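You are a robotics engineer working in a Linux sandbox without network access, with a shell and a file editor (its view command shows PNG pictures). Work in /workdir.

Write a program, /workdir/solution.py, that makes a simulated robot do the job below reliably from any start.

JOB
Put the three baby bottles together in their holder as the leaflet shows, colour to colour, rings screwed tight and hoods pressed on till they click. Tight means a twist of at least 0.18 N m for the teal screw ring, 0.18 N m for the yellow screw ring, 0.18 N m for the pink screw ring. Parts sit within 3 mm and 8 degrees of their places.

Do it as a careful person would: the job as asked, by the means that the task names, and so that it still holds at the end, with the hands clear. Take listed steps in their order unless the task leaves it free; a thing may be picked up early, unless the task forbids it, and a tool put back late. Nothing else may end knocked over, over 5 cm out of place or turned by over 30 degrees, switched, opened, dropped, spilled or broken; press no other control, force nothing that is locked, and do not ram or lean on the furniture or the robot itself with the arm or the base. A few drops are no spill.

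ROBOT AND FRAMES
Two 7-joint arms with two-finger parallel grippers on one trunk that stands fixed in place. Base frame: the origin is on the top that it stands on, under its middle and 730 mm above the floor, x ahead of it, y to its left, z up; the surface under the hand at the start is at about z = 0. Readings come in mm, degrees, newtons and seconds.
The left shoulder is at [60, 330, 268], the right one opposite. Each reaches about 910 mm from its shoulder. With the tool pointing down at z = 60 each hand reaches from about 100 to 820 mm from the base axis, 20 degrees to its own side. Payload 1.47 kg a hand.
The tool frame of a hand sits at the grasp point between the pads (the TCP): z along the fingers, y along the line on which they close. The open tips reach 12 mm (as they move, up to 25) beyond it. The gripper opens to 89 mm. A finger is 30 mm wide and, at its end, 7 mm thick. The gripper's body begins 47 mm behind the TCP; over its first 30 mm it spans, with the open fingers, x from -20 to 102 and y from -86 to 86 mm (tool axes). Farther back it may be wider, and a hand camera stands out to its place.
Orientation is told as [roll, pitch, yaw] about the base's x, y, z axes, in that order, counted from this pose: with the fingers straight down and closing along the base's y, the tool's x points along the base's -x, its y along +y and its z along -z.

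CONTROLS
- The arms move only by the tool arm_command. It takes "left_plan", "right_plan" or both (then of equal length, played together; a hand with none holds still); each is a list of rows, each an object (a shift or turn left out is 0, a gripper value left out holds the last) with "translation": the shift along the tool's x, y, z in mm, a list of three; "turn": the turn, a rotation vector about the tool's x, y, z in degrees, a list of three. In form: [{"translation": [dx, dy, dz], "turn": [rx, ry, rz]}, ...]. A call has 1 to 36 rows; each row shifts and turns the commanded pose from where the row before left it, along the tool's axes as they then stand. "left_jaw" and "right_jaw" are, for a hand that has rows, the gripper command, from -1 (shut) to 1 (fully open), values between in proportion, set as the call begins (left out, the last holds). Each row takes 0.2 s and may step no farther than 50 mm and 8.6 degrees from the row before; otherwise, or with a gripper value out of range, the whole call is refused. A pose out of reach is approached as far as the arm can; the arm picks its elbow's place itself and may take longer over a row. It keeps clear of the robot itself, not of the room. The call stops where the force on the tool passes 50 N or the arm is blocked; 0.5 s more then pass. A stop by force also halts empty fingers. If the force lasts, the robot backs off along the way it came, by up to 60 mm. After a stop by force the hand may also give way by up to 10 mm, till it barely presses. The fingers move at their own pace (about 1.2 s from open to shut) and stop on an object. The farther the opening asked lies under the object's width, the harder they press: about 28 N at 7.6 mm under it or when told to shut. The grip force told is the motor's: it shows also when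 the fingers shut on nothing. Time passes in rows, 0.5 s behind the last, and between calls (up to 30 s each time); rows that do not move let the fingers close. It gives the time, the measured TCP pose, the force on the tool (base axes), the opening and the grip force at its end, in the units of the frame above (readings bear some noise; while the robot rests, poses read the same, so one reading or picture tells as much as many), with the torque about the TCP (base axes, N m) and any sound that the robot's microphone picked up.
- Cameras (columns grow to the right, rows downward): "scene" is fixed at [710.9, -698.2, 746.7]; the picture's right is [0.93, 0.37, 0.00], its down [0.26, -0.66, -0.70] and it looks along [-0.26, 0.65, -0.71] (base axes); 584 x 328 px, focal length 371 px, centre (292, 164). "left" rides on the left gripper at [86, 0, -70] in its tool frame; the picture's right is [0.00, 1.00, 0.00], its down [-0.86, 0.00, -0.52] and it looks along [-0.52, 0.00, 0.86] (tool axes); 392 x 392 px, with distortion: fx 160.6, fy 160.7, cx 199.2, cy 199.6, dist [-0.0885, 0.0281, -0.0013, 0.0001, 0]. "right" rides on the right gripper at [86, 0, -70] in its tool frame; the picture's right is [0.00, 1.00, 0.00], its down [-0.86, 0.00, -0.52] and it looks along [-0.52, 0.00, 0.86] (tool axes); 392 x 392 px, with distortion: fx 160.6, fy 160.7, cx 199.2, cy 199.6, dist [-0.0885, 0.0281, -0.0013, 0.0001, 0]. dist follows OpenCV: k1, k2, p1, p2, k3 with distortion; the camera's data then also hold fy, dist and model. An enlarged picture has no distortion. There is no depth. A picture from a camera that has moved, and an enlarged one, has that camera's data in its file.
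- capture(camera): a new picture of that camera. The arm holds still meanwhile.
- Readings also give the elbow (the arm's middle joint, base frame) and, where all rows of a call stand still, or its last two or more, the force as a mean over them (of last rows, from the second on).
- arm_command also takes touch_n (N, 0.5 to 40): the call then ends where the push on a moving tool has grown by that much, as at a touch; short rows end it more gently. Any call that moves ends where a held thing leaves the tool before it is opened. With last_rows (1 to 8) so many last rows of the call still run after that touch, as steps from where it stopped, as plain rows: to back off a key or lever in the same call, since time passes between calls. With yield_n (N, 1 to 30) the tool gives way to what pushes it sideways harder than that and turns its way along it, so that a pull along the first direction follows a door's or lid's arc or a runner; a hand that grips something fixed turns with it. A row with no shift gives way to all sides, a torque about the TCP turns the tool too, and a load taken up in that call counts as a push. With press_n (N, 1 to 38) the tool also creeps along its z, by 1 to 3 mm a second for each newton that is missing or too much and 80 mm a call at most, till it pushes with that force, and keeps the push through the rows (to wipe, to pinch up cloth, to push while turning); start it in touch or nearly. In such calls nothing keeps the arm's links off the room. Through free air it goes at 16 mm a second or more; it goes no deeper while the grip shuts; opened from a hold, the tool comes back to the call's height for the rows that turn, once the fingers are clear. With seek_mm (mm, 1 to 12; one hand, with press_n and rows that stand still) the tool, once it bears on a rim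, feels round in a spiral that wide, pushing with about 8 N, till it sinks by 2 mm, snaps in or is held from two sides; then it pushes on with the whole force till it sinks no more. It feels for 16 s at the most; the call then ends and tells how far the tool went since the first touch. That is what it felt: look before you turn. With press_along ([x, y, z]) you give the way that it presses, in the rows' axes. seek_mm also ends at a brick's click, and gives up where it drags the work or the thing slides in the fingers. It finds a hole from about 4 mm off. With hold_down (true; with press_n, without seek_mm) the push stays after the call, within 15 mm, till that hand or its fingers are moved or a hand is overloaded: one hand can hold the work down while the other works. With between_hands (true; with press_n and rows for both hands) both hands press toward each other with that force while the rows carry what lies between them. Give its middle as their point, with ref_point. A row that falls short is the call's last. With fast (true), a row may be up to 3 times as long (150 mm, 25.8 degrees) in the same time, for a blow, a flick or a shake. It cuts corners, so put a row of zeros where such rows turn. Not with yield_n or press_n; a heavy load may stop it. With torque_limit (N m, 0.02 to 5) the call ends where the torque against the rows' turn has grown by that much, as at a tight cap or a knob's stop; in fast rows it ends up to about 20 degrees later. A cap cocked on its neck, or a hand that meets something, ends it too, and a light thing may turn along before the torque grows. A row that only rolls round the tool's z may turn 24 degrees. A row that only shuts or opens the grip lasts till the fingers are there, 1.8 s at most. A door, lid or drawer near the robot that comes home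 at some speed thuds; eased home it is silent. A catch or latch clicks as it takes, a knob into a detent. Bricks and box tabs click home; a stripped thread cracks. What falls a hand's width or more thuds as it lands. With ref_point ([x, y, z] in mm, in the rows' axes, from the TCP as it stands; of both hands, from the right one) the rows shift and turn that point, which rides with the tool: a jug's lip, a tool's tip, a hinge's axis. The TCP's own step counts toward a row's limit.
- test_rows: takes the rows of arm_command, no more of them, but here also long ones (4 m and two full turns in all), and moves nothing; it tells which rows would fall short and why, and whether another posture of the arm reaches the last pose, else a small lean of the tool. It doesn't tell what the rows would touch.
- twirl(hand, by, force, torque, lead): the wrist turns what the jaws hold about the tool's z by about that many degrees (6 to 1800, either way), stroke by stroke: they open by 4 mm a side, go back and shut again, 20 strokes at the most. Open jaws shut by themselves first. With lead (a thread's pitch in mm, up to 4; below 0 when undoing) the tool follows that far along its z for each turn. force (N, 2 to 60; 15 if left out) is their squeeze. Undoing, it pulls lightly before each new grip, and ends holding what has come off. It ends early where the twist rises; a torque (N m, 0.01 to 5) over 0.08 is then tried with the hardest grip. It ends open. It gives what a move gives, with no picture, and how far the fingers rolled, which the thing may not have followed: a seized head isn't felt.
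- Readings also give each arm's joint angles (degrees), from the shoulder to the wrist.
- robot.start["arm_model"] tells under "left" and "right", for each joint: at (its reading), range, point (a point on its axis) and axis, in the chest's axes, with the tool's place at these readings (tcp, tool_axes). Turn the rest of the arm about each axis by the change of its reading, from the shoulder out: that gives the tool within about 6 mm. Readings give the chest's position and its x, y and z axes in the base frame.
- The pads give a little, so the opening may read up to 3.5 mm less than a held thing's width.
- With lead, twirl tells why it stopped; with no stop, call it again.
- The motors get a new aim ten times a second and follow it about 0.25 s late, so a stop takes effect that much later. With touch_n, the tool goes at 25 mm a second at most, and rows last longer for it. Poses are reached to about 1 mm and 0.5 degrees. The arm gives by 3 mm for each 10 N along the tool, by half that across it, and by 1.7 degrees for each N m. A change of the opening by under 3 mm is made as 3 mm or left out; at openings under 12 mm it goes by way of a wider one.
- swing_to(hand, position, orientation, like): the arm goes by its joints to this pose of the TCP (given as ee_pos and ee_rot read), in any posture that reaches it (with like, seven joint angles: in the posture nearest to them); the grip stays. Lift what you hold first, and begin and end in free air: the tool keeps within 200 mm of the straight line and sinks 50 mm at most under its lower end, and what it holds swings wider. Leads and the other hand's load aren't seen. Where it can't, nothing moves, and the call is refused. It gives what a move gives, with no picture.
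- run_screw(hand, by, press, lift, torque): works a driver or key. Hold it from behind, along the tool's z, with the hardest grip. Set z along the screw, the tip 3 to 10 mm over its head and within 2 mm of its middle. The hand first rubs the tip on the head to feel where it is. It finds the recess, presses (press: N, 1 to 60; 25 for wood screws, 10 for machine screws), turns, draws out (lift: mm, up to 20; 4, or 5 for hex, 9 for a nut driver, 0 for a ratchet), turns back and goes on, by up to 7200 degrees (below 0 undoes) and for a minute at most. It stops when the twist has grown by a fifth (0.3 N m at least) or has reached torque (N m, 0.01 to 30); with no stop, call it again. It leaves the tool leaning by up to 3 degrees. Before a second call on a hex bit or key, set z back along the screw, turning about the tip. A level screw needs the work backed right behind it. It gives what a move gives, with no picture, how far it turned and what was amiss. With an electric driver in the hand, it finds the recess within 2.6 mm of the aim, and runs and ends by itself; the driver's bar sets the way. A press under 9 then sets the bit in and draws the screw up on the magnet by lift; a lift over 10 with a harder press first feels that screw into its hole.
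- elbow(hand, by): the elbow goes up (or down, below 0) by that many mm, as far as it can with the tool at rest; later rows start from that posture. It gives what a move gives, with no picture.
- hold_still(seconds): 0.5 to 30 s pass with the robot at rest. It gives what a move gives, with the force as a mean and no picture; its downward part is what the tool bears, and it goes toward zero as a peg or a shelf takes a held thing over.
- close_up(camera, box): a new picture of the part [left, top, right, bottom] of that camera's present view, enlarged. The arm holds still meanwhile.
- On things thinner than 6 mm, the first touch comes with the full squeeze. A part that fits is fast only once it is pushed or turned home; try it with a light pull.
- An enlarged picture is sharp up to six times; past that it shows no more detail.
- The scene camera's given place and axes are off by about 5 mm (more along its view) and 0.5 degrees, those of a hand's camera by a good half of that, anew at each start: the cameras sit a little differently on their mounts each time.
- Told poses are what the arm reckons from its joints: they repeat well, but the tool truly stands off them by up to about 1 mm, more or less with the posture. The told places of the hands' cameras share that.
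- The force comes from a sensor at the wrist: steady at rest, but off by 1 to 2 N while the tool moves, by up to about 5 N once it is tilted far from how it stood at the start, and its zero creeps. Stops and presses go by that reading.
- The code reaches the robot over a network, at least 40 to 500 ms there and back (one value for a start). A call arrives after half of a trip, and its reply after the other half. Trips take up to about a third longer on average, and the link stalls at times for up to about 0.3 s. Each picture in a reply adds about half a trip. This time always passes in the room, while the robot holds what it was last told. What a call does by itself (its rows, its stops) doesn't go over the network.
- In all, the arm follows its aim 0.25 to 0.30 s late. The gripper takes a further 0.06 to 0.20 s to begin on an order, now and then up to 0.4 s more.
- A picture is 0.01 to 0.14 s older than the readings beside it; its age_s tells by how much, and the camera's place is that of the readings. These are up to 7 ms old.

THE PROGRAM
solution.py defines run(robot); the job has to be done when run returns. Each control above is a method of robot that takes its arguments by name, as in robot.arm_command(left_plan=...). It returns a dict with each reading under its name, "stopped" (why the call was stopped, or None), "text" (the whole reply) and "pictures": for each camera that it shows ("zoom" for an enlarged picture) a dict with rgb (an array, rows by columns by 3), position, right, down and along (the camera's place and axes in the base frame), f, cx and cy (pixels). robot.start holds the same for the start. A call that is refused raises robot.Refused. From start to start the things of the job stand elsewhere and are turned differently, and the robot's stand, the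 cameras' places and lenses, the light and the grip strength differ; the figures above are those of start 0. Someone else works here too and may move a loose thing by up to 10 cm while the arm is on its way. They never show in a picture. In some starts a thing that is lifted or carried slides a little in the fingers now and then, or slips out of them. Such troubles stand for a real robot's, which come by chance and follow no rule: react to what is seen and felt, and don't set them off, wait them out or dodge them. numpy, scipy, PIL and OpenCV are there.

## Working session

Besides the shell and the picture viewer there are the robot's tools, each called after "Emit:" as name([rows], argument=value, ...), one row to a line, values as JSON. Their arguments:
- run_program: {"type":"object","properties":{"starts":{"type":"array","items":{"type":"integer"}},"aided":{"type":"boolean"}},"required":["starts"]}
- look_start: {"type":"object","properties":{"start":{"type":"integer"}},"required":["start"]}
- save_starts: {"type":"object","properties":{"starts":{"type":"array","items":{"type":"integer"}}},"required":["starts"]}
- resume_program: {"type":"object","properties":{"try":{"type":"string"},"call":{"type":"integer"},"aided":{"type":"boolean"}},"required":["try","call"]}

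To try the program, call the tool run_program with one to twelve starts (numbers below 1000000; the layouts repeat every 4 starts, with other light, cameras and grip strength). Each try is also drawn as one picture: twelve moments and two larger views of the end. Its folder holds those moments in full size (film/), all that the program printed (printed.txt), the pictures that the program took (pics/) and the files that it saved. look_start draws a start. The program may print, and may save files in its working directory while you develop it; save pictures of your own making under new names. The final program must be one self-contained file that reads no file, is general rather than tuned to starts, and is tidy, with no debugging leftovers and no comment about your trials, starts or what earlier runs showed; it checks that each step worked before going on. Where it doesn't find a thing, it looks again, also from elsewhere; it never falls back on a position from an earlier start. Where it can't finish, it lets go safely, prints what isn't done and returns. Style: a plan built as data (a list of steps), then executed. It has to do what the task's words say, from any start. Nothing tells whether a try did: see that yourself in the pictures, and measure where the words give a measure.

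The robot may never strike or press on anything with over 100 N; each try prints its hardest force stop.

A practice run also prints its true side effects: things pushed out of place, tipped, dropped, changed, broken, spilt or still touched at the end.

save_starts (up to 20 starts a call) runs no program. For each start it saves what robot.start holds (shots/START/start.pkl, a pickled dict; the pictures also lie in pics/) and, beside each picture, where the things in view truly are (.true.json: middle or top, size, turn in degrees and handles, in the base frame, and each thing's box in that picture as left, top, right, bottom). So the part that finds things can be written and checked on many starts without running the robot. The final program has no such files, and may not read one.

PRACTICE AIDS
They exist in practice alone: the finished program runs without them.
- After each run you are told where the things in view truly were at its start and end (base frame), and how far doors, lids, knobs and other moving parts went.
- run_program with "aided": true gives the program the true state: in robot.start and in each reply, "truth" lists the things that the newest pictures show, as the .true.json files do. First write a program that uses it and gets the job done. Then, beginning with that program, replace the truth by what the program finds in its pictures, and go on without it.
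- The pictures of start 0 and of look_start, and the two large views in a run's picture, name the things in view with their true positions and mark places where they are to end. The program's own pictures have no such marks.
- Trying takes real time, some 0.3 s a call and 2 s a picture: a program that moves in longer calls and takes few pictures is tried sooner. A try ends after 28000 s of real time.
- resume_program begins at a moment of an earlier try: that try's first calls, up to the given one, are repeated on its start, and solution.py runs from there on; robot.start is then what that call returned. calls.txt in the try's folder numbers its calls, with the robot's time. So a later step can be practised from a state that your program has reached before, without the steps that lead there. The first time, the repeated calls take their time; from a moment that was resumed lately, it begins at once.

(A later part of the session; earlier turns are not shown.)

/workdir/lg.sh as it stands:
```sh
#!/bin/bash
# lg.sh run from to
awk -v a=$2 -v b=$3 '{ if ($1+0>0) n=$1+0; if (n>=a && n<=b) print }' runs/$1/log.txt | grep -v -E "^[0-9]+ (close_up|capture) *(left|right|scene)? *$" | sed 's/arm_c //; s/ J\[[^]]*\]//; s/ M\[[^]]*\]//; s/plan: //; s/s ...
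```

```bash
cd /workdir; ./lg.sh 045_start100 208 238 150; echo; ./lg.sh 045_start104 201 236 190
```

```text
   fit_held nipple pink m 1.77 at [440.3, 46.5, 175.8] tilt 1 az 115 
209 [345] l {1} p[439.3,45.9,207.5] r[-0.2,-1.3,119.9] F[0.0,-0.5,-0.3] w23.8 g4.6  
210 [348] l {6,touch_n: 5} p[438.6,46.5,156.4] r[-0.2,-1.3,120.0] F[0.2,-0.2,-0.1] w23.8 g5.2  
211 [349] l {1} p[438.7,46.4,156.8] r[-0.2,-1.3,120.0] F[0.1,-0.5,-0.2] w23.8 g5.1  
212 [350] l {1} p[439.6,47.0,156.9] r[-0.2,-1.3,120.0] F[0.0,-0.2,0.0] w23.8 g4.8  
213 [352] l {1} p[439.4,45.5,156.9] r[-0.2,-1.3,120.0] F[0.0,-0.1,0.1] w23.8 g4.8  
214 [353] l {5,touch_n: 3} p[439.4,46.0,148.9] r[-0.2,-1.3,120.0] F[-0.2,-0.3,0.0] w23.8 g4.9  5 (left hand): TOUCH
215 [355] l {1,jaw: 50} p[439.3,45.9,148.9] r[-0.2,-1.3,120.0] F[0.2,-0.5,-0.2] w50.5 g0.0  
216 [356] l {2} p[439.4,46.4,205.7] r[-0.3,-1.3,120.0] F[-0.4,-0.1,-0.3] w50.5 g0.1  
   fit_seated nipple pink m 2.14 at [439.2, 44.9, 116.8] tilt 0 az -45 
## Trouble: the nipple for the pink bottle does not sit in its place.
218 [359] l {1,jaw: 66} p[439.8,46.1,205.7] r[-0.3,-1.4,120.0] F[-0.1,-0.4,0.0] w66.3 g0.1  
219 [360] l {1} p[439.5,46.0,221.2] r[-0.3,-1.4,120.0] F[0.0,-0.2,0.1] w66.3 g0.0  
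## Next: set a nipple on the pink bottle.
220 [362] l swing  p[453.0,95.3,202.7] r[0.4,-0.2,75.0] F[0.2,-0.5,-0.2] w66.3 g0.0
   fit_resting nipple pink m 1.18 at [438.0, 45.2, 116.7] tilt 0 az -45 
222 [364] l {2,jaw: 50} p[438.4,45.3,203.3] r[0.5,-0.3,75.0] F[0.0,-0.5,0.1] w50.5 g0.1  
223 [368] l {6,touch_n: 5} p[438.5,45.2,146.5] r[0.5,-0.3,75.0] F[-0.4,-0.4,0.0] w50.5 g0.1  
   fit_resting nipple pink m 1.54 at [438.1, 44.3, 116.5] tilt 0 az -45 
225 [370] l {1} p[438.6,45.1,146.8] r[0.5,-0.2,75.0] F[0.0,-0.4,0.0] w50.5 g0.1  
226 [372] l {1,jaw: 22} p[437.8,44.5,147.0] r[0.5,-0.2,75.0] F[0.2,-0.5,0.2] w29.0 g17.2  
227 [373] l {2} p[438.2,44.6,214.3] r[0.5,-0.2,75.0] F[-0.1,-0.6,-0.1] w30.4 g19.5  
   fit_held nipple pink m 2.21 at [438.9, 44.6, 183.5] tilt 0 az -34 
229 [375] l swing  p[452.3,96.9,206.4] r[-0.1,-0.1,74.9] F[0.0,-0.6,0.0] w30.4 g20.1
   fit_resting vent pink m 2.35 at [438.4, 45.5, 50.2] tilt 0 az -87 
231 [377] l {2} p[437.7,45.8,206.3] r[0.0,-0.1,75.0] F[0.2,-0.4,-0.3] w30.4 g19.8  
   fit_held nipple pink m 2.10 at [437.7, 45.5, 174.8] tilt 1 az 97 
233 [379] l {1} p[438.8,45.6,207.3] r[0.4,-0.4,74.9] F[0.0,-0.1,0.1] w30.4 g19.8  
234 [382] l {6,touch_n: 5} p[438.4,45.3,155.7] r[0.4,-0.4,74.9] F[-0.2,-0.3,0.2] w30.4 g19.5  
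235 [384] l {5,touch_n: 3} p[438.5,45.0,146.5] r[0.4,-0.4,74.9] F[-0.2,-0.3,0.5] w30.4 g19.5  5 (left hand): TOUCH
236 [386] l {1,jaw: 50} p[438.5,45.0,146.5] r[0.4,-0.4,74.9] F[0.0,-0.5,-0.2] w49.5 g0.0  
237 [387] l {2} p[437.8,45.3,203.6] r[0.4,-0.4,74.9] F[0.1,-0.4,-0.1] w49.5 g0.1  
   fit_seated nipple pink m 2.08 at [438.9, 46.4, 115.9] tilt 0 az -55 
## Next: set the teal ring on.

   fit_held nipple pink m 2.49 at [439.1, 47.2, 175.8] tilt 0 az -140 
202 [270] l {1} p[441.3,47.9,206.9] r[0.0,-0.5,104.9] F[-0.3,-0.2,-0.1] w23.7 g5.3  
203 [273] l {6,touch_n: 5} p[440.2,47.0,155.2] r[0.0,-0.6,104.9] F[-0.3,-0.1,-0.4] w23.7 g5.4  
204 [274] l {1} p[441.7,49.1,155.4] r[0.0,-0.5,104.9] F[-0.3,0.0,-0.5] w23.7 g4.8  
205 [275] l {1} p[439.9,48.0,155.2] r[0.0,-0.5,104.9] F[-0.2,-0.1,-0.4] w23.7 g4.4  
206 [276] l {1} p[440.3,47.7,155.9] r[0.0,-0.5,104.9] F[-0.4,-0.1,-0.4] w23.7 g5.0  
207 [277] l {5,touch_n: 3} p[441.3,47.7,148.5] r[0.1,-0.6,104.9] F[-0.1,-0.3,-0.1] w23.7 g5.1  5 (left hand): TOUCH
208 [279] l {1,jaw: 50} p[441.1,47.8,148.5] r[0.0,-0.5,104.9] F[-0.4,-0.2,-0.4] w50.4 g0.1  
209 [280] l {2} p[440.5,48.0,206.9] r[0.0,-0.5,104.9] F[-0.6,-0.4,0.1] w50.4 g0.1  
   fit_seated nipple pink m 2.15 at [440.5, 46.3, 116.8] tilt 0 az -126 
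## Trouble: the nipple for the pink bottle does not sit in its place.
211 [282] r {1,jaw: 72} p[566.5,-490.3,370.2] r[9.4,3.7,163.0] F[-0.2,0.1,0.4] w71.6 g0.0  
212 [283] l {1,jaw: 66} p[440.6,47.9,206.5] r[0.0,-0.5,104.9] F[-0.4,-0.3,-0.2] w66.4 g0.0  
213 [284] l {1} p[440.3,48.3,220.7] r[0.0,-0.5,104.9] F[-0.1,-0.2,-0.4] w66.4 g0.1  
## Next: set a nipple on the pink bottle.
214 [286] l swing  p[466.8,91.5,203.2] r[0.0,-0.2,59.9] F[-0.2,-0.4,-0.4] w66.4 g0.0
   fit_resting nipple pink m 1.38 at [439.5, 47.2, 116.7] tilt 0 az -126 
216 [288] l {2,jaw: 50} p[439.2,46.9,202.8] r[0.0,-0.3,59.9] F[0.0,0.2,-0.5] w50.4 g0.1  
217 [291] l {6,touch_n: 5} p[439.4,47.5,146.0] r[0.0,-0.2,59.9] F[0.0,0.0,-0.4] w50.4 g0.1  
   fit_resting nipple pink m 1.49 at [439.0, 46.5, 116.5] tilt 0 az -126 
219 [292] l {1} p[438.8,46.4,146.3] r[0.0,-0.2,59.9] F[-0.2,0.0,-0.3] w50.4 g0.0  
220 [294] l {1,jaw: 22} p[439.2,46.3,147.2] r[0.0,-0.2,59.9] F[-0.1,-0.1,2.9] w27.6 g16.4  
221 [296] l {2} p[438.6,46.6,213.7] r[0.0,-0.2,59.9] F[-0.4,-0.2,-0.6] w24.1 g1.8  
## Trouble: the nipple for the pink bottle has slipped out of the fingers.
222 [297] l {4} p[438.5,46.6,213.6] r[0.0,-0.2,59.9] F[-0.4,0.0,-0.3] w23.7 g4.4  
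223 [298] l {1} p[438.6,46.8,243.1] r[0.0,-0.2,59.9] F[-0.2,-0.3,-0.7] w23.7 g4.9  
## Next: set a nipple on the pink bottle.
   fit_held nipple pink m 1.69 at [439.0, 48.5, 209.1] tilt 0 az 173 
225 [302] l swing  p[396.3,74.1,209.6] r[0.2,-0.1,150.0] F[0.0,0.0,0.1] w23.7 g4.5  
   fit_resting vent pink m 2.37 at [439.9, 47.5, 50.2] tilt 0 az -40 
227 [303] l {2} p[441.7,47.1,209.6] r[0.2,-0.3,149.9] F[0.0,0.1,-0.1] w23.7 g4.5  
   fit_held nipple pink m 2.27 at [439.9, 47.5, 175.9] tilt 0 az -120 
229 [304] l {1} p[441.8,48.2,209.2] r[0.7,-0.2,149.9] F[-0.1,-0.1,-0.3] w23.7 g4.8  
230 [307] l {6,touch_n: 5} p[442.0,47.9,157.5] r[0.7,-0.3,149.9] F[0.1,0.2,-0.2] w23.7 g5.0  
231 [308] l {1} p[441.4,47.0,157.7] r[0.7,-0.2,149.9] F[0.1,-0.1,-0.1] w23.7 g5.1  
232 [309] l {5,touch_n: 3} p[441.3,46.6,150.9] r[0.7,-0.3,149.9] F[0.0,-0.5,-0.6] w23.7 g4.6  5 (left hand): TOUCH
233 [311] l {1,jaw: 50} p[441.3,46.6,150.9] r[0.7,-0.3,149.9] F[0.2,-0.2,-0.6] w49.7 g0.0  
234 [312] l {2} p[440.8,47.4,206.3] r[0.7,-0.2,149.9] F[-0.2,-0.3,-0.5] w49.7 g0.0  
   fit_seated nipple pink m 2.48 at [440.4, 47.1, 115.9] tilt 0 az 170 
## Next: set the teal ring on.
236 [314] l swing  p[413.2,310.7,170.1] r[-0.1,0.0,-134.6] F[0.3,-0.2,-0.5] w49.7 g0.1  
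```

```bash
cd /workdir; ./lg.sh 045_start104 249 312 150
```

```text
   fit_held ring teal m 1.86 at [438.0, -125.0, 175.2] tilt 0 az 169 
250 [330] l {1} p[439.1,-123.7,212.6] r[-0.1,0.5,135.1] F[0.4,-0.5,-0.3] w45.6 g23.1  
251 [333] l {6,touch_n: 5} p[438.6,-123.3,159.0] r[-0.1,0.5,135.1] F[0.0,0.0,-0.2] w45.6 g22.9  
252 [334] l {7,touch_n: 3} p[439.0,-123.4,148.1] r[-0.1,0.5,135.1] F[-0.3,-0.7,0.4] w45.6 g24.0  6 (left hand): TOUCH
253 [336] l {3} p[439.1,-123.6,148.1] r[0.0,0.5,135.0] F[-0.5,-0.4,3.1] w45.6 g23.3  
254 [337] l {3} p[438.9,-123.3,150.5] r[-0.1,0.5,135.1] F[0.1,-0.5,-0.6] w45.6 g23.5  
255 [338] l {1} p[438.0,-122.4,150.4] r[-0.1,0.5,135.1] F[0.2,-0.6,-0.7] w45.6 g23.5  
256 [339] l {4,touch_n: 3} p[438.3,-122.2,147.9] r[0.0,0.5,135.1] F[0.0,-0.5,0.2] w45.6 g23.2  3 (left hand): TOUCH
   fit_held ring teal m 1.94 at [437.9, -122.5, 110.4] tilt 0 az 113 
258 [341] l {3} p[438.4,-122.6,147.8] r[0.1,0.6,135.0] F[-0.2,0.1,3.0] w45.6 g24.0  
259 [342] l {3} p[438.3,-122.2,150.5] r[-0.1,0.5,135.1] F[0.1,-0.5,-0.5] w45.6 g23.9  
260 [343] l {1} p[437.7,-123.2,149.9] r[-0.1,0.5,135.0] F[0.2,-0.4,-0.6] w45.6 g23.3  
261 [344] l {4,touch_n: 3} p[437.8,-123.7,147.7] r[-0.1,0.5,135.1] F[0.1,0.0,0.4] w45.6 g23.0  4 (left hand): TOUCH
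262 [345] l {3} p[437.9,-123.5,147.6] r[0.0,0.8,135.0] F[0.1,0.0,2.5] w45.6 g23.6  
263 [346] l {3} p[437.8,-123.3,149.5] r[-0.1,0.5,135.1] F[-0.1,-0.1,-0.7] w45.6 g23.3  
264 [347] l {1} p[437.1,-124.3,149.4] r[-0.1,0.5,135.0] F[-0.2,-0.4,-0.5] w45.6 g23.2  
265 [348] l {4,touch_n: 3} p[437.4,-124.2,147.9] r[-0.1,0.5,135.1] F[-0.3,-0.3,0.2] w45.6 g23.0  3 (left hand): TOUCH
266 [350] l {3} p[437.6,-124.4,147.9] r[-0.2,0.6,135.1] F[-0.2,0.1,2.5] w45.6 g22.5  
267 [351] l {3} p[436.7,-123.9,149.8] r[-0.1,0.5,135.1] F[-0.3,-0.1,-0.9] w45.6 g23.7  
268 [352] l {1} p[436.6,-122.5,149.8] r[-0.1,0.5,135.1] F[-0.2,0.0,-1.0] w45.6 g22.9  
269 [353] l {4,touch_n: 3} p[436.9,-122.9,147.8] r[-0.1,0.5,135.1] F[0.1,0.0,-0.1] w45.6 g22.9  3 (left hand): TOUCH
   fit_held ring teal m 2.00 at [436.7, -123.1, 110.3] tilt 0 az 164 
271 [354] l {3} p[437.3,-123.4,147.8] r[-0.1,0.7,135.1] F[0.1,0.5,2.9] w45.6 g23.0  
272 [356] l {3} p[437.1,-122.8,149.8] r[-0.1,0.5,135.1] F[-0.1,-0.2,-0.8] w45.6 g23.2  
273 [357] l {1} p[436.4,-123.6,149.7] r[-0.1,0.5,135.0] F[0.2,-0.2,-0.6] w45.6 g24.0  
274 [358] l {4,touch_n: 3} p[436.6,-124.0,147.9] r[-0.1,0.5,135.0] F[0.3,0.0,0.2] w45.6 g23.5  3 (left hand): TOUCH
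275 [359] l {3} p[437.1,-124.2,147.8] r[-0.2,0.6,135.1] F[0.0,0.6,2.6] w45.6 g23.5  
276 [360] l {3} p[436.4,-123.3,149.7] r[-0.1,0.5,135.1] F[0.1,0.1,-0.5] w45.6 g23.9  
277 [361] l {1} p[436.7,-122.8,149.4] r[-0.1,0.5,135.0] F[0.1,0.2,-0.7] w45.6 g23.2  
278 [362] l {4,touch_n: 3} p[437.0,-123.4,147.6] r[-0.1,0.5,135.1] F[0.3,-0.4,0.4] w45.6 g23.4  3 (left hand): TOUCH
279 [364] l {3} p[437.3,-123.9,147.5] r[0.0,0.7,135.1] F[0.0,-0.3,2.7] w45.6 g23.7  
280 [365] l {3} p[436.6,-122.7,149.9] r[-0.1,0.5,135.1] F[0.4,-0.2,-0.5] w45.6 g23.3  
281 [366] l {1} p[438.0,-122.7,149.9] r[-0.1,0.5,135.1] F[0.1,-0.3,-0.7] w45.6 g23.0  
282 [367] l {4,touch_n: 3} p[437.8,-123.0,147.7] r[-0.1,0.5,135.1] F[0.0,-0.2,0.6] w45.6 g24.0  3 (left hand): TOUCH
   fit_held ring teal m 1.93 at [437.7, -123.0, 110.4] tilt 0 az 158 
284 [368] l {3} p[437.9,-123.4,147.6] r[0.1,0.6,135.0] F[-0.3,0.0,3.2] w45.6 g23.4  
285 [370] l {3} p[437.4,-122.4,149.8] r[-0.1,0.5,135.1] F[-0.1,-0.5,-0.2] w45.6 g24.0  
286 [371] l {1} p[436.8,-123.2,150.0] r[-0.1,0.5,135.0] F[-0.2,-0.2,-0.6] w45.6 g23.7  
287 [372] l {4,touch_n: 3} p[436.7,-123.1,147.4] r[-0.1,0.5,135.0] F[-0.2,-0.6,-0.3] w45.6 g23.5  3 (left hand): TOUCH
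288 [373] l {3} p[437.7,-123.8,147.7] r[-0.2,0.7,135.1] F[-0.4,0.1,2.7] w45.6 g23.8  
289 [374] l {3} p[436.9,-123.0,149.5] r[-0.1,0.5,135.1] F[0.3,-0.1,-0.6] w45.6 g23.3  
290 [375] l {1} p[438.5,-122.9,149.4] r[-0.1,0.5,135.1] F[-0.3,0.0,-0.3] w45.6 g23.5  
291 [376] l {4,touch_n: 3} p[438.3,-123.5,147.9] r[-0.1,0.5,135.1] F[0.2,0.3,0.1] w45.6 g23.3  3 (left hand): TOUCH
292 [378] l {3} p[438.3,-123.9,147.9] r[0.0,0.6,135.0] F[-0.3,0.4,2.5] w45.6 g23.2  
293 [379] l {3} p[437.7,-123.1,149.6] r[-0.1,0.5,135.1] F[0.0,-0.1,-0.5] w45.6 g23.5  
294 [380] l {1} p[437.7,-123.1,149.6] r[-0.1,0.5,135.1] F[0.2,-0.3,-0.5] w45.6 g23.4  
## Trouble: the teal ring does not go onto the nipple for the teal bottle.
295 [381] l {4} p[437.7,-123.1,149.6] r[-0.1,0.5,135.1] F[0.1,0.0,-0.5] w45.6 g23.4  
296 [382] l {3} p[437.1,-123.2,251.3] r[-0.1,0.6,135.1] F[-0.3,0.1,0.0] w45.6 g24.2  
## Next: set the teal ring on.
   fit_held ring teal m 1.84 at [436.8, -123.5, 213.8] tilt 0 az 174 
298 [386] l swing  p[401.7,-160.2,213.5] r[-0.1,0.3,-135.0] F[0.3,0.1,-0.5] w45.6 g23.4  
   fit_resting nipple teal m 1.97 at [437.8, -123.7, 114.5] tilt 0 az 160 
300 [387] l {2} p[437.3,-123.7,213.2] r[0.0,0.3,-135.1] F[-0.5,-0.2,-0.3] w45.6 g23.4  
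   fit_held ring teal m 1.90 at [437.0, -123.7, 175.8] tilt 0 az 54 
302 [388] l {1} p[437.8,-123.3,212.7] r[-0.1,0.3,-135.0] F[-0.5,-0.1,-0.1] w45.6 g23.1  
303 [391] l {6,touch_n: 5} p[438.4,-124.1,159.1] r[-0.1,0.3,-135.0] F[0.3,-0.2,-0.3] w45.6 g23.5  
304 [393] l {7,touch_n: 3} p[438.5,-124.1,147.8] r[-0.1,0.3,-135.0] F[-0.3,0.3,0.5] w45.6 g23.6  6 (left hand): TOUCH
305 [394] l {3} p[438.7,-124.6,147.8] r[0.0,0.2,-135.1] F[-0.9,0.4,3.0] w45.6 g23.2  
306 [395] l {3} p[437.9,-124.1,149.7] r[0.0,0.3,-135.0] F[-0.3,-0.1,-0.3] w45.6 g23.4  
307 [396] l {1} p[438.0,-125.4,149.8] r[-0.1,0.3,-135.0] F[-0.2,0.0,-0.5] w45.6 g23.4  
308 [398] l {4,touch_n: 3} p[437.8,-125.2,143.1] r[-0.1,0.3,-135.0] F[-0.2,0.0,0.4] w45.6 g23.7  4 (left hand): TOUCH
309 [399] l {1,jaw: 64} p[437.8,-125.2,143.0] r[-0.1,0.3,-135.0] F[-0.2,0.1,0.2] w64.0 g0.1  
310 [400] l {1} p[437.9,-125.0,176.1] r[-0.1,0.3,-135.0] F[-0.2,-0.1,-0.2] w64.0 g0.0  
   fit_seated ring teal m 1.98 at [438.0, -125.2, 106.4] tilt 1 az 52 
## Next: screw the teal ring down.
312 [401] l swing  p[412.4,-171.0,201.5] r[-0.1,0.1,-119.9] F[-0.2,0.1,0.0] w64.0 g0.0  
```

```bash
cd /workdir; cat src/b_arm.py
```

```text
# ---------------------------------------------------------------- the robot's body

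# Rows of balls that fill the links of an arm that points straight up:
# link, first and last middle (ahead, inward, up from the shoulder), radius, count.
LINK_BALLS = [
    (0, (0, 0, -225), (0, 0, -60), 50, 5),
    (1, (0, -2, 0), (0, 45, 0), 49, 2),
    (2, (-19, 92, -19), (-19, 92, 122), 29, 6),
    (2, (19, 92, -19), (19, 92, 122), 29, 6),
    (2, (0, 72, 0), (0, 72, 104), 48, 4),
    (2, (0, 40, 104), (0, 0, 104), 47, 2),
    (2, (0, 0, 140), (0, 0, 200), 44, 3),
    (3, (5, 0, 230), (52, 0, 293), 47, 3),
    (4, (52, -35, 293), (52, -68, 293), 46, 2),
    (4, (25, -68, 320), (-25, -55, 365), 45, 3),
    (4, (-25, 0, 360), (-25, 0, 460), 45, 4),
    (5, (-25, 0, 490), (-25, -52, 555), 42, 3),
    (5, (-25, -56, 585), (-25, -52, 635), 41, 2),
    (6, (-25, -15, 635), (-25, 22, 635), 43, 2),
    (6, (-52, 14, 628), (-101, 0, 618), 44, 3),
    (6, (-70, 6, 655), (-70, 6, 655), 44, 1),
    (6, (-101, 0, 650), (-101, 0, 720), 43, 3),
]
MAST_BALLS = np.array([(-25, 0, 20, 55)] + [(-25, 0, z, 42) for z in range(70, 800, 45)], float)
FINGER_BALLS, JAW_BALLS = 12, 20


def hand_balls(opening):
    """Balls (x, y, z, radius) that fill a hand, in its tool frame; the fingers come first, then the rest of the jaws."""
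    half = opening / 2
    balls = [(x, side * (half + 6), z, 8) for side in (1, -1) for x in (-8, 8) for z in (15, 3, -9)]
    for side in (1, -1):
        balls += [(0, side * (half + 9), -24, 13), (0, side * (half + 24), -38, 13),
                  (0, side * (half + 39), -32 - 0.4 * opening, 11), (0, side * 54, -72, 12)]
    balls += [(0, side * y, z, r) for y, z, r in ((26, -70, 26), (26, -100, 30), (13, -130, 35))
              for side in (-1, 0, 1)]
    balls += [(-44, 0, -92, 21), (-44, 0, -109, 21), (92, 0, -82, 21), (70, 0, -100, 10), (50, 0, -113, 10)]
    return np.array(balls, float)


def gap_between(a, b):
    """Least gap between two sets of balls (..., count, 4); leading dimensions broadcast."""
    squares = (a[..., :3] ** 2).sum(-1)[..., None] + (b[..., :3] ** 2).sum(-1)[..., None, :]
    squares -= 2 * a[..., :3] @ np.swapaxes(b[..., :3], -1, -2)
    return (np.sqrt(np.maximum(squares, 0)) - a[..., 3, None] - b[..., None, :, 3]).min((-1, -2))


class Arm:
    """Kinematics and bulk of one arm; every method takes many postures at once."""

    def __init__(self, start, hand):
        model = start["arm_model"][hand]
        origin, chest = np.array(start["chest position"]), np.array(start["chest axes"]).T
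        self.mirror = -1 if hand == "left" else 1
        self.limits = np.array(model["range"]) + [6, -6]
        self.points = np.array(model["point"]) @ chest.T + origin
        self.axes = unit(np.array(model["axis"]) @ chest.T)
        turns, shifts = (each[0] for each in self.frames(-np.array([model["at"]])))
        self.points = np.einsum("kij,kj->ki", turns[:7], self.points) + shifts[:7]
        self.axes = np.einsum("kij,kj->ki", turns[:7], self.axes)
        self.tcp = turns[7] @ (chest @ model["tcp"] + origin) + shifts[7]
        self.tool = turns[7] @ chest @ np.array(model["tool_axes"]).T
        self.shoulder = self.points[1]
        rows = [(link, *(self.shoulder + chest @ (middle * [1, self.mirror, 1])), radius)
                for link, first, last, radius, count in LINK_BALLS for middle in np.linspace(first, last, count)]
        self.link_of, self.link_balls = np.array(rows)[:, 0].astype(int), np.array(rows)[:, 1:]

    def frames(self, postures):
        turns, shifts = [np.tile(np.eye(3), (len(postures), 1, 1))], [np.zeros((len(postures), 3))]
        for point, axis, angles in zip(self.points, self.axes, postures.T):
            turn = spin(axis, angles)
            shifts.append(shifts[-1] + np.einsum("nij,nj->ni", turns[-1], point - turn @ point))
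            turns.append(turns[-1] @ turn)
        return np.stack(turns, 1), np.stack(shifts, 1)

    def pose(self, posture):
        turns, shifts = self.frames(posture[None])
        return turns[0, 7] @ self.tcp + shifts[0, 7], turns[0, 7] @ self.tool

    def roll_sense(self, posture):
        """The sign of a roll about the tool's z that brings the last joint towards its middle."""
        return -np.copysign(1.0, posture[6] * (self.axes[6] @ self.tool[:, 2]))

    def solve(self, position, axes, postures, keep_first=False, rounds=25):
        """Moves the postures the least way to the poses; also tells which of them got there."""
        postures = np.array(postures, float)
        for _ in range(rounds):
            turns, shifts = self.frames(postures)
            tcp = turns[:, 7] @ self.tcp + shifts[:, 7]
            twist = Rotation.from_matrix(axes @ np.swapaxes(turns[:, 7] @ self.tool, 1, 2)).as_rotvec()
            error = np.concatenate([(position - tcp) / 300, twist], 1)
            joint_axes = np.einsum("nkij,kj->nki", turns[:, :7], self.axes)
            joint_points = np.einsum("nkij,kj->nki", turns[:, :7], self.points) + shifts[:, :7]
            effect = np.concatenate([np.cross(joint_axes, tcp[:, None] - joint_points) / 300, joint_axes], 2)
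            effect[:, 0] *= not keep_first
            step = effect @ np.linalg.solve(np.swapaxes(effect, 1, 2) @ effect + 1e-3 * np.eye(6), error[..., None])
            step = step[..., 0] / np.maximum(1, np.abs(step).max(1) / 0.4)
            postures = np.clip(postures + np.degrees(step), *self.limits.T)
        return postures, np.linalg.norm(error, axis=1) < 0.002

    def reach(self, positions, axes, backward):
        """Elbow-up postures for the poses, with the first joint set in steps; and the pose of each.

        Backward ones have the shoulder turned the other way round.
        """
        firsts = np.arange(-160.0, 161.0, 20.0) if backward else np.arange(-100.0, 121.0, 10.0)
        index = np.repeat(np.arange(len(positions)), len(firsts))
        positions, axes, firsts = positions[index], axes[index], np.resize(firsts, len(index))
        bearing = azimuth(positions - 200 * axes[:, :, 2] - self.shoulder)
        seeds = np.tile([0.0, -25.0 if backward else 15.0, 0.0, 100.0, 0.0, 70.0, 0.0], (len(index), 1))
        seeds[:, 0], seeds[:, 2] = firsts, wrap(self.mirror * bearing - firsts)
        seeds[:, 6] = -self.mirror * wrap(azimuth(axes[:, :, 1]) + 90 - bearing)
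        near = np.abs(wrap(seeds[:, 2] + 180 * backward)) < 75
        if not near.any():
            return seeds[near], index[near]
        postures, reached = self.solve(positions[near], axes[near], seeds[near], keep_first=True)
        reached &= (np.abs(wrap(postures[:, 2] + 180 * backward)) < 80) & (postures[:, 3] > 35) & (postures[:, 5] > 12)
        return postures[reached], index[near][reached]

    def balls(self, postures, hand):
        """Balls of the links and of the hand (given in the tool frame), in these postures."""
        turns, shifts = self.frames(postures)
        links = np.einsum("nkij,kj->nki", turns[:, self.link_of], self.link_balls[:, :3]) + shifts[:, self.link_of]
        held = np.einsum("nij,kj->nki", turns[:, 7], hand[:, :3] @ self.tool.T + self.tcp) + shifts[:, 7:]
        return tuple(np.concatenate([middles, np.broadcast_to(radii[:, None], (*middles.shape[:2], 1))], 2)
                     for middles, radii in ((links, self.link_balls[:, 3]), (held, hand[:, 3])))


class Bench:
    """What is known to stand on the table; doubt is how far off the leaflet may still be."""

    def __init__(self):
        self.parts = [Part(kind, colour, UP * (HOLDER_TOP if kind == "hole" else BOARD_TOP),
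                           stage=SET if kind == "hole" else LOOSE, lost=True) for kind in KINDS for colour in COLOURS]
        self.holes = self.parts[:len(COLOURS)]
        self.stands = []
        self.board = self.leaflet = None
        self.doubt = 0.0

    def find(self, kind, colour):
        return next(part for part in self.parts if (part.kind, part.colour) == (kind, colour))

    def base_of(self, part):
        return self.find(KINDS[part.kind].onto, part.colour)

    def stack(self, colour):
        """The hole of a colour and what has been set in it, from below."""
        return [part for part in self.parts if part.colour == colour and part.stage > LOOSE]

    def loose(self):
        return [part for part in self.parts if part.stage == LOOSE and not part.lost and not part.held]

    def at(self, spot):
        """The parts that stand over one another at a spot."""
        return [part for part in self.parts if np.linalg.norm((part.middle - spot)[:2]) < 15]

    @property
    def holder(self):
        return np.mean([hole.foot for hole in self.holes], 0)

    @property
    def row(self):
        """Direction of the row of holes."""
        return unit(max((a.foot - b.foot for a, b in combinations(self.holes, 2)), key=np.linalg.norm))

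    def carried(self, part, moves):
        """How a part in the holder shifts if that is moved by (x, y, turn)."""
        arm = part.foot - self.holder
        return moves * [1, 1, 0] + spin(UP, moves[..., 2]) @ arm - arm

    def move_holder(self, move):
        for part, shift in [(part, self.carried(part, move)) for part in self.parts if part.stage > LOOSE]:
            part.foot = part.foot + shift

    def beside_holder(self, points):
        """Level distance of points from the holder."""
        offsets = (points[..., :3] - self.holder) @ np.stack([self.row, np.cross(UP, self.row)], 1)
        return np.linalg.norm(np.maximum(np.abs(offsets) - HOLDER_SIZE / 2, 0), axis=-1)

    def floors(self, spot):
        """Heights at which a thing may rest at a spot."""
        edge, holder = inside(self.board, spot), self.beside_holder(spot)
        return [height for height, possible in ((BOARD_TOP, edge > -15), (0.0, edge < 15), (HOLDER_TOP, holder < 15)) if possible]

    def has_room_for(self, part):
        """A loose part cannot rest inside the holder's body."""
        return part.kind == "hole" or self.beside_holder(part.middle) > 5 or part.bounds[:, 2].min() > HOLDER_TOP - 10

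    def may_lean(self, part):
        """Whether a loose part is near anything that it could lean on."""
        kind, middle = KINDS[part.kind], np.r_[part.middle[:2], BOARD_TOP, 0.0][None]
        gap = min(self.gap_to_things(middle), self.gap_to_leaflet(middle), abs(inside(self.board, part.middle)))
        return gap < np.hypot(kind.radius, kind.height / 2) + 15

    def free_spots(self, near, count=8):
        """Spots on the board with room round them, some way apart, those near a point first."""
        spots = lattice(*(np.arange(low, high, 20.0) for low, high in zip(self.board.min(0), self.board.max(0))), [BOARD_TOP])
        columns, found = self.columns(), []
        room = (np.linalg.norm(spots[:, None, :2] - columns[:, :2], axis=2) - columns[:, 2]).min(1)
        room = np.min([room, self.beside_holder(spots), [1.4 * inside(self.board, spot) for spot in spots]], 0)
        merits = np.minimum(room, 110) - 0.06 * np.linalg.norm(spots - near, axis=1)
        for index in np.argsort(-merits):
            if room[index] > 50 and all(np.linalg.norm(spots[index] - spot) > 70 for spot in found):
                found.append(spots[index])
        return found[:count]

    def columns(self, ignore=()):
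        """Upright cylinders (x, y, radius, top) that cover the things."""
        rows = [(x, y, 11.0, 55.0) for x, y in self.stands]
        for part in self.parts:
            if not (part.held or part.lost or part in ignore):
                kind, rise = KINDS[part.kind], abs(part.axis[2])
                spread = np.sqrt(max(0.0, 1 - rise ** 2))
                rows.append((*part.middle[:2], kind.radius + spread * kind.height / 2,
                             part.middle[2] + rise * kind.height / 2 + spread * kind.radius))
        return np.array(rows or [(0.0, 0.0, 0.0, 0.0)])

    def top_near(self, a, b, within, ignore=()):
        """Height of the tallest thing that stands near the line from a to b."""
        columns = self.columns(ignore)
        along, offsets = (b - a)[:2], columns[:, :2] - a[:2]
        share = np.clip(offsets @ along / max(along @ along, 1.0), 0, 1)
        near = np.linalg.norm(offsets - share[:, None] * along, axis=1) < within + columns[:, 2]
        return columns[near, 3].max(initial=BOARD_TOP)

    def gap_to_things(self, balls, ignore=()):
        columns = self.columns(ignore)
        beside = np.hypot(balls[..., 0, None] - columns[:, 0], balls[..., 1, None] - columns[:, 1]) - columns[:, 2]
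        above = balls[..., 2, None] - columns[:, 3]
        if not any(hole in ignore for hole in self.holes):
            beside = np.concatenate([beside, self.beside_holder(balls)[..., None]], -1)
            above = np.concatenate([above, balls[..., 2, None] - HOLDER_TOP], -1)
        return (np.hypot(np.maximum(beside, 0), np.maximum(above, 0)) - balls[..., 3, None]).min((-1, -2))

    def gap_to_leaflet(self, balls):
        middle, axes = leaflet_frame(self.leaflet)
        beyond = np.abs((balls[..., :3] - middle) @ axes) - [*LEAFLET_SIZE / 2, 2.0]
        return (np.linalg.norm(np.maximum(beyond, 0), axis=-1) - balls[..., 3]).min(-1) - self.doubt
```

```bash
cd /workdir; cat src/c_motion.py
```

```text
# ---------------------------------------------------------------- moving

# A way to do something with a hand: the poses that it passes and its posture at each.
Way = namedtuple("Way", "hand poses postures merit")
# A part in the jaws, with its foot and axis in the tool frame.
Hold = namedtuple("Hold", "part foot axis")

ENOUGH_ROOM = 22.0


def hold_of(part, pose):
    """How a part lies in jaws that shut on it in this pose."""
    position, axes = pose
    return Hold(part, (part.foot - position) @ axes, part.axis @ axes)


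class Hands:
    """Commands the arms, and keeps them clear of the things, the leaflet and each other."""

    def __init__(self, robot, bench):
        self.robot, self.bench, self.reading = robot, bench, robot.start
        self.arms = {hand: Arm(robot.start, hand) for hand in HANDS}
        self.aim = {hand: self.pose(hand) for hand in HANDS}
        self.holds = dict.fromkeys(HANDS)
        self.sounds = []
        self.begun, self.shunned = [], []   # last poses: of the way last begun, and of ways better not taken again

    def pose(self, hand):
        return np.array(self.reading[f"{hand}_ee_pos"], float), axes_of(self.reading[f"{hand}_ee_rot"])

    def posture(self, hand):
        return np.array(self.reading[f"{hand}_joint angles"], float)

    def opening(self, hand):
        return self.reading[f"{hand}_grip_width"]

    def grips(self, hand):
        """Whether the jaws bear on something."""
        return self.reading[f"{hand}_grasp_force"] > 2.5 and self.opening(hand) > 3

    def force(self, hand):
        return np.array(self.reading[f"{hand}_wrist_force"], float)

    def moment(self, hand):
        return np.array(self.reading[f"{hand}_moment"], float)

    def held(self, hand):
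        """The part that a hand holds, brought up to date with the hand's pose."""
        (position, axes), hold = self.pose(hand), self.holds[hand]
        squeeze = min(1.0, self.opening(hand) / KINDS[hold.part.kind].girth)
        hold.part.foot, hold.part.axis = position + axes @ hold.foot, axes @ hold.axis
        hold.part.squeeze = np.eye(3) + np.outer(axes[:, 1], axes[:, 1]) * (squeeze - 1)
        return hold.part

    @staticmethod
    def other(hand):
        return HANDS[1 - HANDS.index(hand)]

    # Commands.

    def take_reading(self, reply):
        self.reading = reply
        if reply.get("heard"):
            self.sounds.append(str(reply["heard"]))
        return reply["stopped"]

    def move(self, hand, poses, opening=None, touch=None, step=45.0, turn=8.0, rest=0):
        """Straight through the poses; None in place of a pose waits for a row. Tells whether it touched."""
        rows, (position, axes) = [], self.aim[hand]
        for pose in list(poses) + [None] * rest:
            target, target_axes = pose or (position, axes)
            twist = Rotation.from_matrix(axes.T @ target_axes).as_rotvec(degrees=True)
            most = turn if np.hypot(*twist[:2]) < 0.02 else 8.0
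            count = int(max(1, np.ceil(np.linalg.norm(target - position) / step),
                            np.ceil(np.linalg.norm(twist) / most - 1e-6)))
            shift, twist = (target - position) / count, twist / count
            for _ in range(count):
                row = {"translation": (axes.T @ shift).tolist(), "turn": twist.tolist()}
                position, axes = position + shift, axes @ Rotation.from_rotvec(twist, degrees=True).as_matrix()
                rows.append((row, (position, axes)))
        options = {} if touch is None else {"touch_n": touch}
        if opening is not None:
            options[f"{hand}_jaw"] = float(np.clip(opening / 44.5 - 1, -1, 1))
        for first in range(0, len(rows), 36):
            batch = rows[first:first + 36]
            stopped = self.take_reading(self.robot.arm_command(**{f"{hand}_plan": [row for row, _ in batch]}, **options))
            if stopped or "out of reach" in self.reading["text"]:
                self.aim[hand] = self.pose(hand)
                if stopped and "as much as was asked" in stopped:
                    return True
                if stopped:
                    raise Trouble(f"the {hand} hand stopped: {stopped}")
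                raise OutOfReach(f"the {hand} arm does not reach that far")
            self.aim[hand] = batch[-1][1]
        return False

    def bearing_side(self, hand):
        """The side on which the foot of a held part bears, felt as it is lifted just clear."""
        force, moment, lever = self.force(hand), self.moment(hand), self.held(hand).foot - self.pose(hand)[0]
        self.move(hand, [self.shifted(hand, 4.5 * UP)], rest=2)
        return unit(np.cross(UP, 1000 * (moment - self.moment(hand)) - np.cross(lever, force - self.force(hand))))

    def grip(self, hand, opening):
        """Sets the jaws, and waits on if they have neither got there nor met a thing."""
        with suppress(Trouble):
            self.move(hand, [None], opening)
        short = opening - self.opening(hand)
        if short > 3 or short < -3 and not self.grips(hand):
            self.move(hand, [], opening, rest=4)

    def take(self, hand, part, pose):
        self.holds[hand], part.held = hold_of(part, pose), True

    def disown(self, hand):
        """Notes that a hand holds its part no more."""
        part = self.held(hand)
        self.holds[hand], part.held, part.squeeze = None, False, np.eye(3)

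    def shifted(self, hand, shift):
        position, axes = self.aim[hand]
        return position + shift, axes

    def settle(self, hand, pose, within, tries=3):
        """Corrects the level position of a free hand until it reads within that distance of the pose."""
        for _ in range(tries):
            error = (pose[0] - self.pose(hand)[0]) * [1, 1, 0]
            if np.linalg.norm(error) < within:
                break
            self.move(hand, [self.shifted(hand, error if np.linalg.norm(error) > 1.2 else 0.7 * error)])

    def rise(self, hand, height):
        """Straight up to this height, or as near to it as the arm reaches."""
        if height > self.aim[hand][0][2] + 1:
            with suppress(OutOfReach):
                self.move(hand, [self.shifted(hand, UP * (height - self.aim[hand][0][2]))])

    def swing(self, hand, posture, pose=None):
        position, axes = pose or self.arms[hand].pose(posture)
        try:
            stopped = self.take_reading(self.robot.swing_to(
                hand=hand, position=position.tolist(), orientation=rpy_of(axes).tolist(), like=posture.tolist()))
        except self.robot.Refused as refusal:
            if np.abs(posture - self.posture(hand)).max() < 40:
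                raise Trouble(f"the {hand} arm found no way: {refusal}") from None
            self.swing(hand, (posture + self.posture(hand)) / 2)
            return self.swing(hand, posture, pose)
        self.aim[hand] = self.pose(hand) if stopped else (position, axes)
        if stopped:
            raise Trouble(f"the {hand} hand stopped: {stopped}")

    # Room.

    def bulk(self, hand, opening=None, hold=None):
        """Balls of a hand and of what it holds, in its tool frame."""
        hold = hold or self.holds[hand]
        balls = hand_balls(self.opening(hand) if opening is None else opening)
        if hold is None:
            return balls
        return np.vstack([balls, Part(hold.part.kind, hold.part.colour, hold.foot, hold.axis).balls])

    def body(self, hand, postures=None, bulk=None):
        postures = self.posture(hand)[None] if postures is None else postures
        return np.concatenate(self.arms[hand].balls(postures, self.bulk(hand) if bulk is None else bulk), 1)

    def room(self, hand, postures, bulk, ignore=(), others=None, spare=0.0):
        """For each posture, by how much its tightest gap passes the margin for such a gap."""
        arm = self.arms[hand]
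        links, held = arm.balls(postures, bulk)
        moving = np.concatenate([links[:, arm.link_of > 0], held], 1)
        outer = np.concatenate([links[:, arm.link_of > 4], held], 1)
        solid = np.concatenate([links[:, arm.link_of > 2], held[:, FINGER_BALLS:len(hand_balls(0))]], 1)
        others = self.body(self.other(hand))[0] if others is None else others
        return np.min([
            self.bench.gap_to_things(outer, ignore) - 3 - spare,
            self.bench.gap_to_leaflet(links[:, arm.link_of > 0]) - 17,
            self.bench.gap_to_leaflet(held[:, FINGER_BALLS:]) - 9 - spare,
            self.bench.gap_to_leaflet(held[:, :FINGER_BALLS]) - 3 - 1.6 * spare,
            (solid[..., 2] - solid[..., 3]).min(1) - BOARD_TOP - 6,
            (held[..., 2] - held[..., 3]).min(1) - (BOARD_TOP + spare if spare else -ENOUGH_ROOM),
            gap_between(moving, MAST_BALLS) - 10,
            gap_between(moving, others) - 15,
            gap_between(outer, links[:, arm.link_of < 3]) - 20,
        ], 0)

    def swing_room(self, hand, postures):
        """Gap between shoulder and leaflet, if a swing ends with the first joint somewhat off the one asked."""
        arm, gaps = self.arms[hand], []
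        off = np.outer(4 + 26 / (1 + np.abs(postures[:, 1]) / 1.5), [1, 0, -1, 0, 0, 0, 0])
        for share in (-1, -0.5, 0.5, 1):
            links, _ = arm.balls(postures + share * off, np.zeros((1, 4)))
            gaps.append(self.bench.gap_to_leaflet(links[:, (arm.link_of == 1) | (arm.link_of == 2)]))
        return np.min(gaps, 0) - 7

    def within_turn(self, hand, postures):
        """Which postures the first joint can be turned to without the shoulder passing through the leaflet."""
        arm, now = self.arms[hand], self.posture(hand)[0]
        firsts = np.r_[now, np.arange(-180.0, 181.0, 5.0)]
        links, _ = arm.balls(np.outer(firsts, np.eye(7)[0]), np.zeros((1, 4)))
        gaps = self.bench.gap_to_leaflet(links[:, (arm.link_of == 1) | (arm.link_of == 2)])
        barred = firsts[gaps < min(10.0, gaps[0] - 3)]
        return (postures[:, 0] > barred[barred < now].max(initial=-180)) & (postures[:, 0] < barred[barred > now].min(initial=180))

    def pedestal(self, hand):
        arm = self.arms[hand]
        return arm.link_balls[arm.link_of == 0]

    def ways(self, hand, choices, bulk, ignore=(), origin=None, bonus=None, backward=False):
        """Ranks the choices, each a list of poses to pass in straight moves, with all their postures.

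        Of the other arm only the base counts here, because the rest of it can be moved away.
        """
        arm = self.arms[hand]
        positions = np.array([[pose[0] for pose in poses] for poses in choices])
        axes = np.array([[pose[1] for pose in poses] for poses in choices])
        postures, index = arm.reach(positions[:, 0], axes[:, 0], backward)
        postures, index = (each[self.within_turn(hand, postures)] for each in (postures, index))
        passed, room = [], self.swing_room(hand, postures) if len(index) else np.zeros(0)
        for k in range(positions.shape[1]):
            if k and len(index):
                postures, reached = arm.solve(positions[index, k], axes[index, k], postures, rounds=10)
                room[~reached | (postures[:, 3] < 30)] = -np.inf
            if len(index):
                room = np.minimum(room, self.room(hand, postures, bulk, ignore, self.pedestal(self.other(hand))))
            passed = [each[room > 0] for each in passed + [postures]]
            postures, index, room = passed[-1], index[room > 0], room[room > 0]
        if not len(index) and not backward:
            return self.ways(hand, choices, bulk, ignore, origin, bonus, backward=True)
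        passed = np.stack(passed, 1)
        origin = self.posture(hand) if origin is None else origin
        merit = (np.minimum(room, ENOUGH_ROOM) + 0.05 * np.minimum(room, 60)
                 - 0.03 * np.abs(passed[:, 0] - origin).max(1) - 0.04 * np.abs(passed[:, :, 2]).max(1)
                 - 0.3 * np.maximum(np.abs(passed[:, :, 6]).max(1) - 130, 0)
                 - 0.3 * np.maximum(50 - passed[:, :, 3].min(1), 0) - 60 * backward)
        for position, turn in self.shunned:
            merit -= 16 * ((np.abs(positions[index, -1] - position).max(1) < 12) & (np.abs(axes[index, -1] - turn).max((1, 2)) < 0.6))
        if bonus is not None:
            merit += np.asarray(bonus)[index]
        return [Way(hand, choices[index[i]], passed[i], merit[i]) for i in np.argsort(-merit)]

    # Routes.

    @staticmethod
    def between(a, b):
        return np.linspace(a, b, int(np.abs(b - a).max() / 2.5) + 2)

    def route(self, hand, goal, others=None):
        """Postures to swing through, the last being the goal; None if there is no free route."""
        return self.route_with(4.0, hand, goal, others) or self.route_with(-4.0, hand, goal, others)

    def route_with(self, least, hand, goal, others):
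        """A route that has this much room, or nearly as much as its ends."""
        arm, start, bulk = self.arms[hand], self.posture(hand), self.bulk(hand)
        least = min(least, self.room(hand, np.array([start, goal]), bulk, others=others, spare=10.0).min() - 3.0)

        def free(a, b):
            return self.room(hand, self.between(a, b), bulk, others=others, spare=10.0).min() > least

        def raised(posture, height):
            position, axes = arm.pose(posture)
            if position[2] > height - 10:
                return posture
            higher, reached = arm.solve(np.r_[position[:2], height], axes, posture[None], keep_first=True)
            return higher[0] if reached[0] and self.swing_room(hand, higher)[0] > 0 else posture

        if free(start, goal):
            return [goal]
        for height in (170, 220, 280, 350, 430):
            first, last = raised(start, height), raised(goal, height)
            for stops in ([first], [last], [first, last]):
                path = [start] + [stop for stop in stops if stop is not start and stop is not goal] + [goal]
                if len(path) > 2 and all(free(a, b) for a, b in zip(path, path[1:])):
                    return path[1:]
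        random = np.random.default_rng(0)
        for height in (280, 430):
            first, last = raised(start, height), raised(goal, height)
            scatter = random.normal(size=(300, 7)) * [35, 25, 35, 25, 15, 20, 50]
            detours = np.clip((first + last) / 2 + scatter, *arm.limits.T)
            detours = detours[(self.room(hand, detours, bulk, others=others, spare=10.0) > 10)
                              & (self.swing_room(hand, detours) > 10)]
            lengths = np.linalg.norm(detours - first, axis=1) + np.linalg.norm(detours - last, axis=1)
            for detour in detours[np.argsort(lengths)[:50]]:
                path = [start, detour, goal]
                if not free(start, detour):
                    path.insert(1, first)
                if not free(detour, goal):
                    path.insert(-1, last)
                if all(free(a, b) for a, b in zip(path, path[1:])):
                    return path[1:]
        return None

    def follow(self, hand, route, pose=None):
        for posture in route[:-1]:
            self.swing(hand, posture)
        self.swing(hand, route[-1], pose)

    def go(self, hand, posture, pose=None):
        """Goes to a posture while the other arm stays where it is."""
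        route = self.route(hand, posture)
        if route is None:
            raise Trouble(f"the {hand} arm has no free way")
        self.follow(hand, route, pose)

    def stand_aside(self, hand, swept):
        """Takes an arm away from the balls that the other arm is about to sweep; tells whether it is clear of them."""
        gap = gap_between(self.body(hand)[0, len(self.pedestal(hand)):], swept)
        if gap > 45:
            return True
        rests = np.array([(first, lean, bearing - first, bend, 0, 180 - bend - lean, self.posture(hand)[6])
                          for first in range(-120, 100, 15) for bearing in range(-100, 31, 20)
                          for lean, bend in ((12, 85), (-20, 110)) if abs(bearing - first) < 130], float)
        rests[:, 6] = np.clip(rests[:, 6], -100, 100)
        bodies = self.body(hand, rests)[:, len(self.pedestal(hand)):]
        away = np.array([gap_between(body, swept) for body in bodies])
        room = np.minimum(self.room(hand, rests, self.bulk(hand), spare=10.0), self.swing_room(hand, rests))
        least = min(0.0, self.room(hand, self.posture(hand)[None], self.bulk(hand), spare=10.0)[0] - 1)
        merit = (np.minimum(away, 45) + 0.2 * np.minimum(away, 200) + np.minimum(room, ENOUGH_ROOM)
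                 - 0.1 * np.abs(rests - self.posture(hand)).max(1) - 0.06 * np.abs(rests[:, 2]))
        for i in np.argsort(-merit)[:12]:
            route = self.route(hand, rests[i]) if room[i] > least and away[i] > 15 else None
            if route:
                self.follow(hand, route)
                return True
        return gap > 15

    def begin(self, ways, bulk=None):
        """Goes to the first pose of the best of the ways that can be got to; gives that way."""
        self.begun = [way.poses[-1] for way in ways[:1]]
        for way in ways[:6] + ways[6::len(ways) // 10 + 1]:
            hand, other = way.hand, self.other(way.hand)
            route = self.route(hand, way.postures[0], self.pedestal(other))
            if route is None:
                continue
            path = [self.posture(hand), *route, *way.postures[1:]]
            passed = np.vstack([self.between(a, b)[::-4] for a, b in zip(path, path[1:])])
            if self.stand_aside(other, self.body(hand, passed, bulk).reshape(-1, 4)):
                self.begun = [way.poses[-1]]
                self.follow(hand, route, way.poses[0])
                return way
        raise Trouble("no free way was found")

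    def shun_last_way(self):
        self.shunned += self.begun
```

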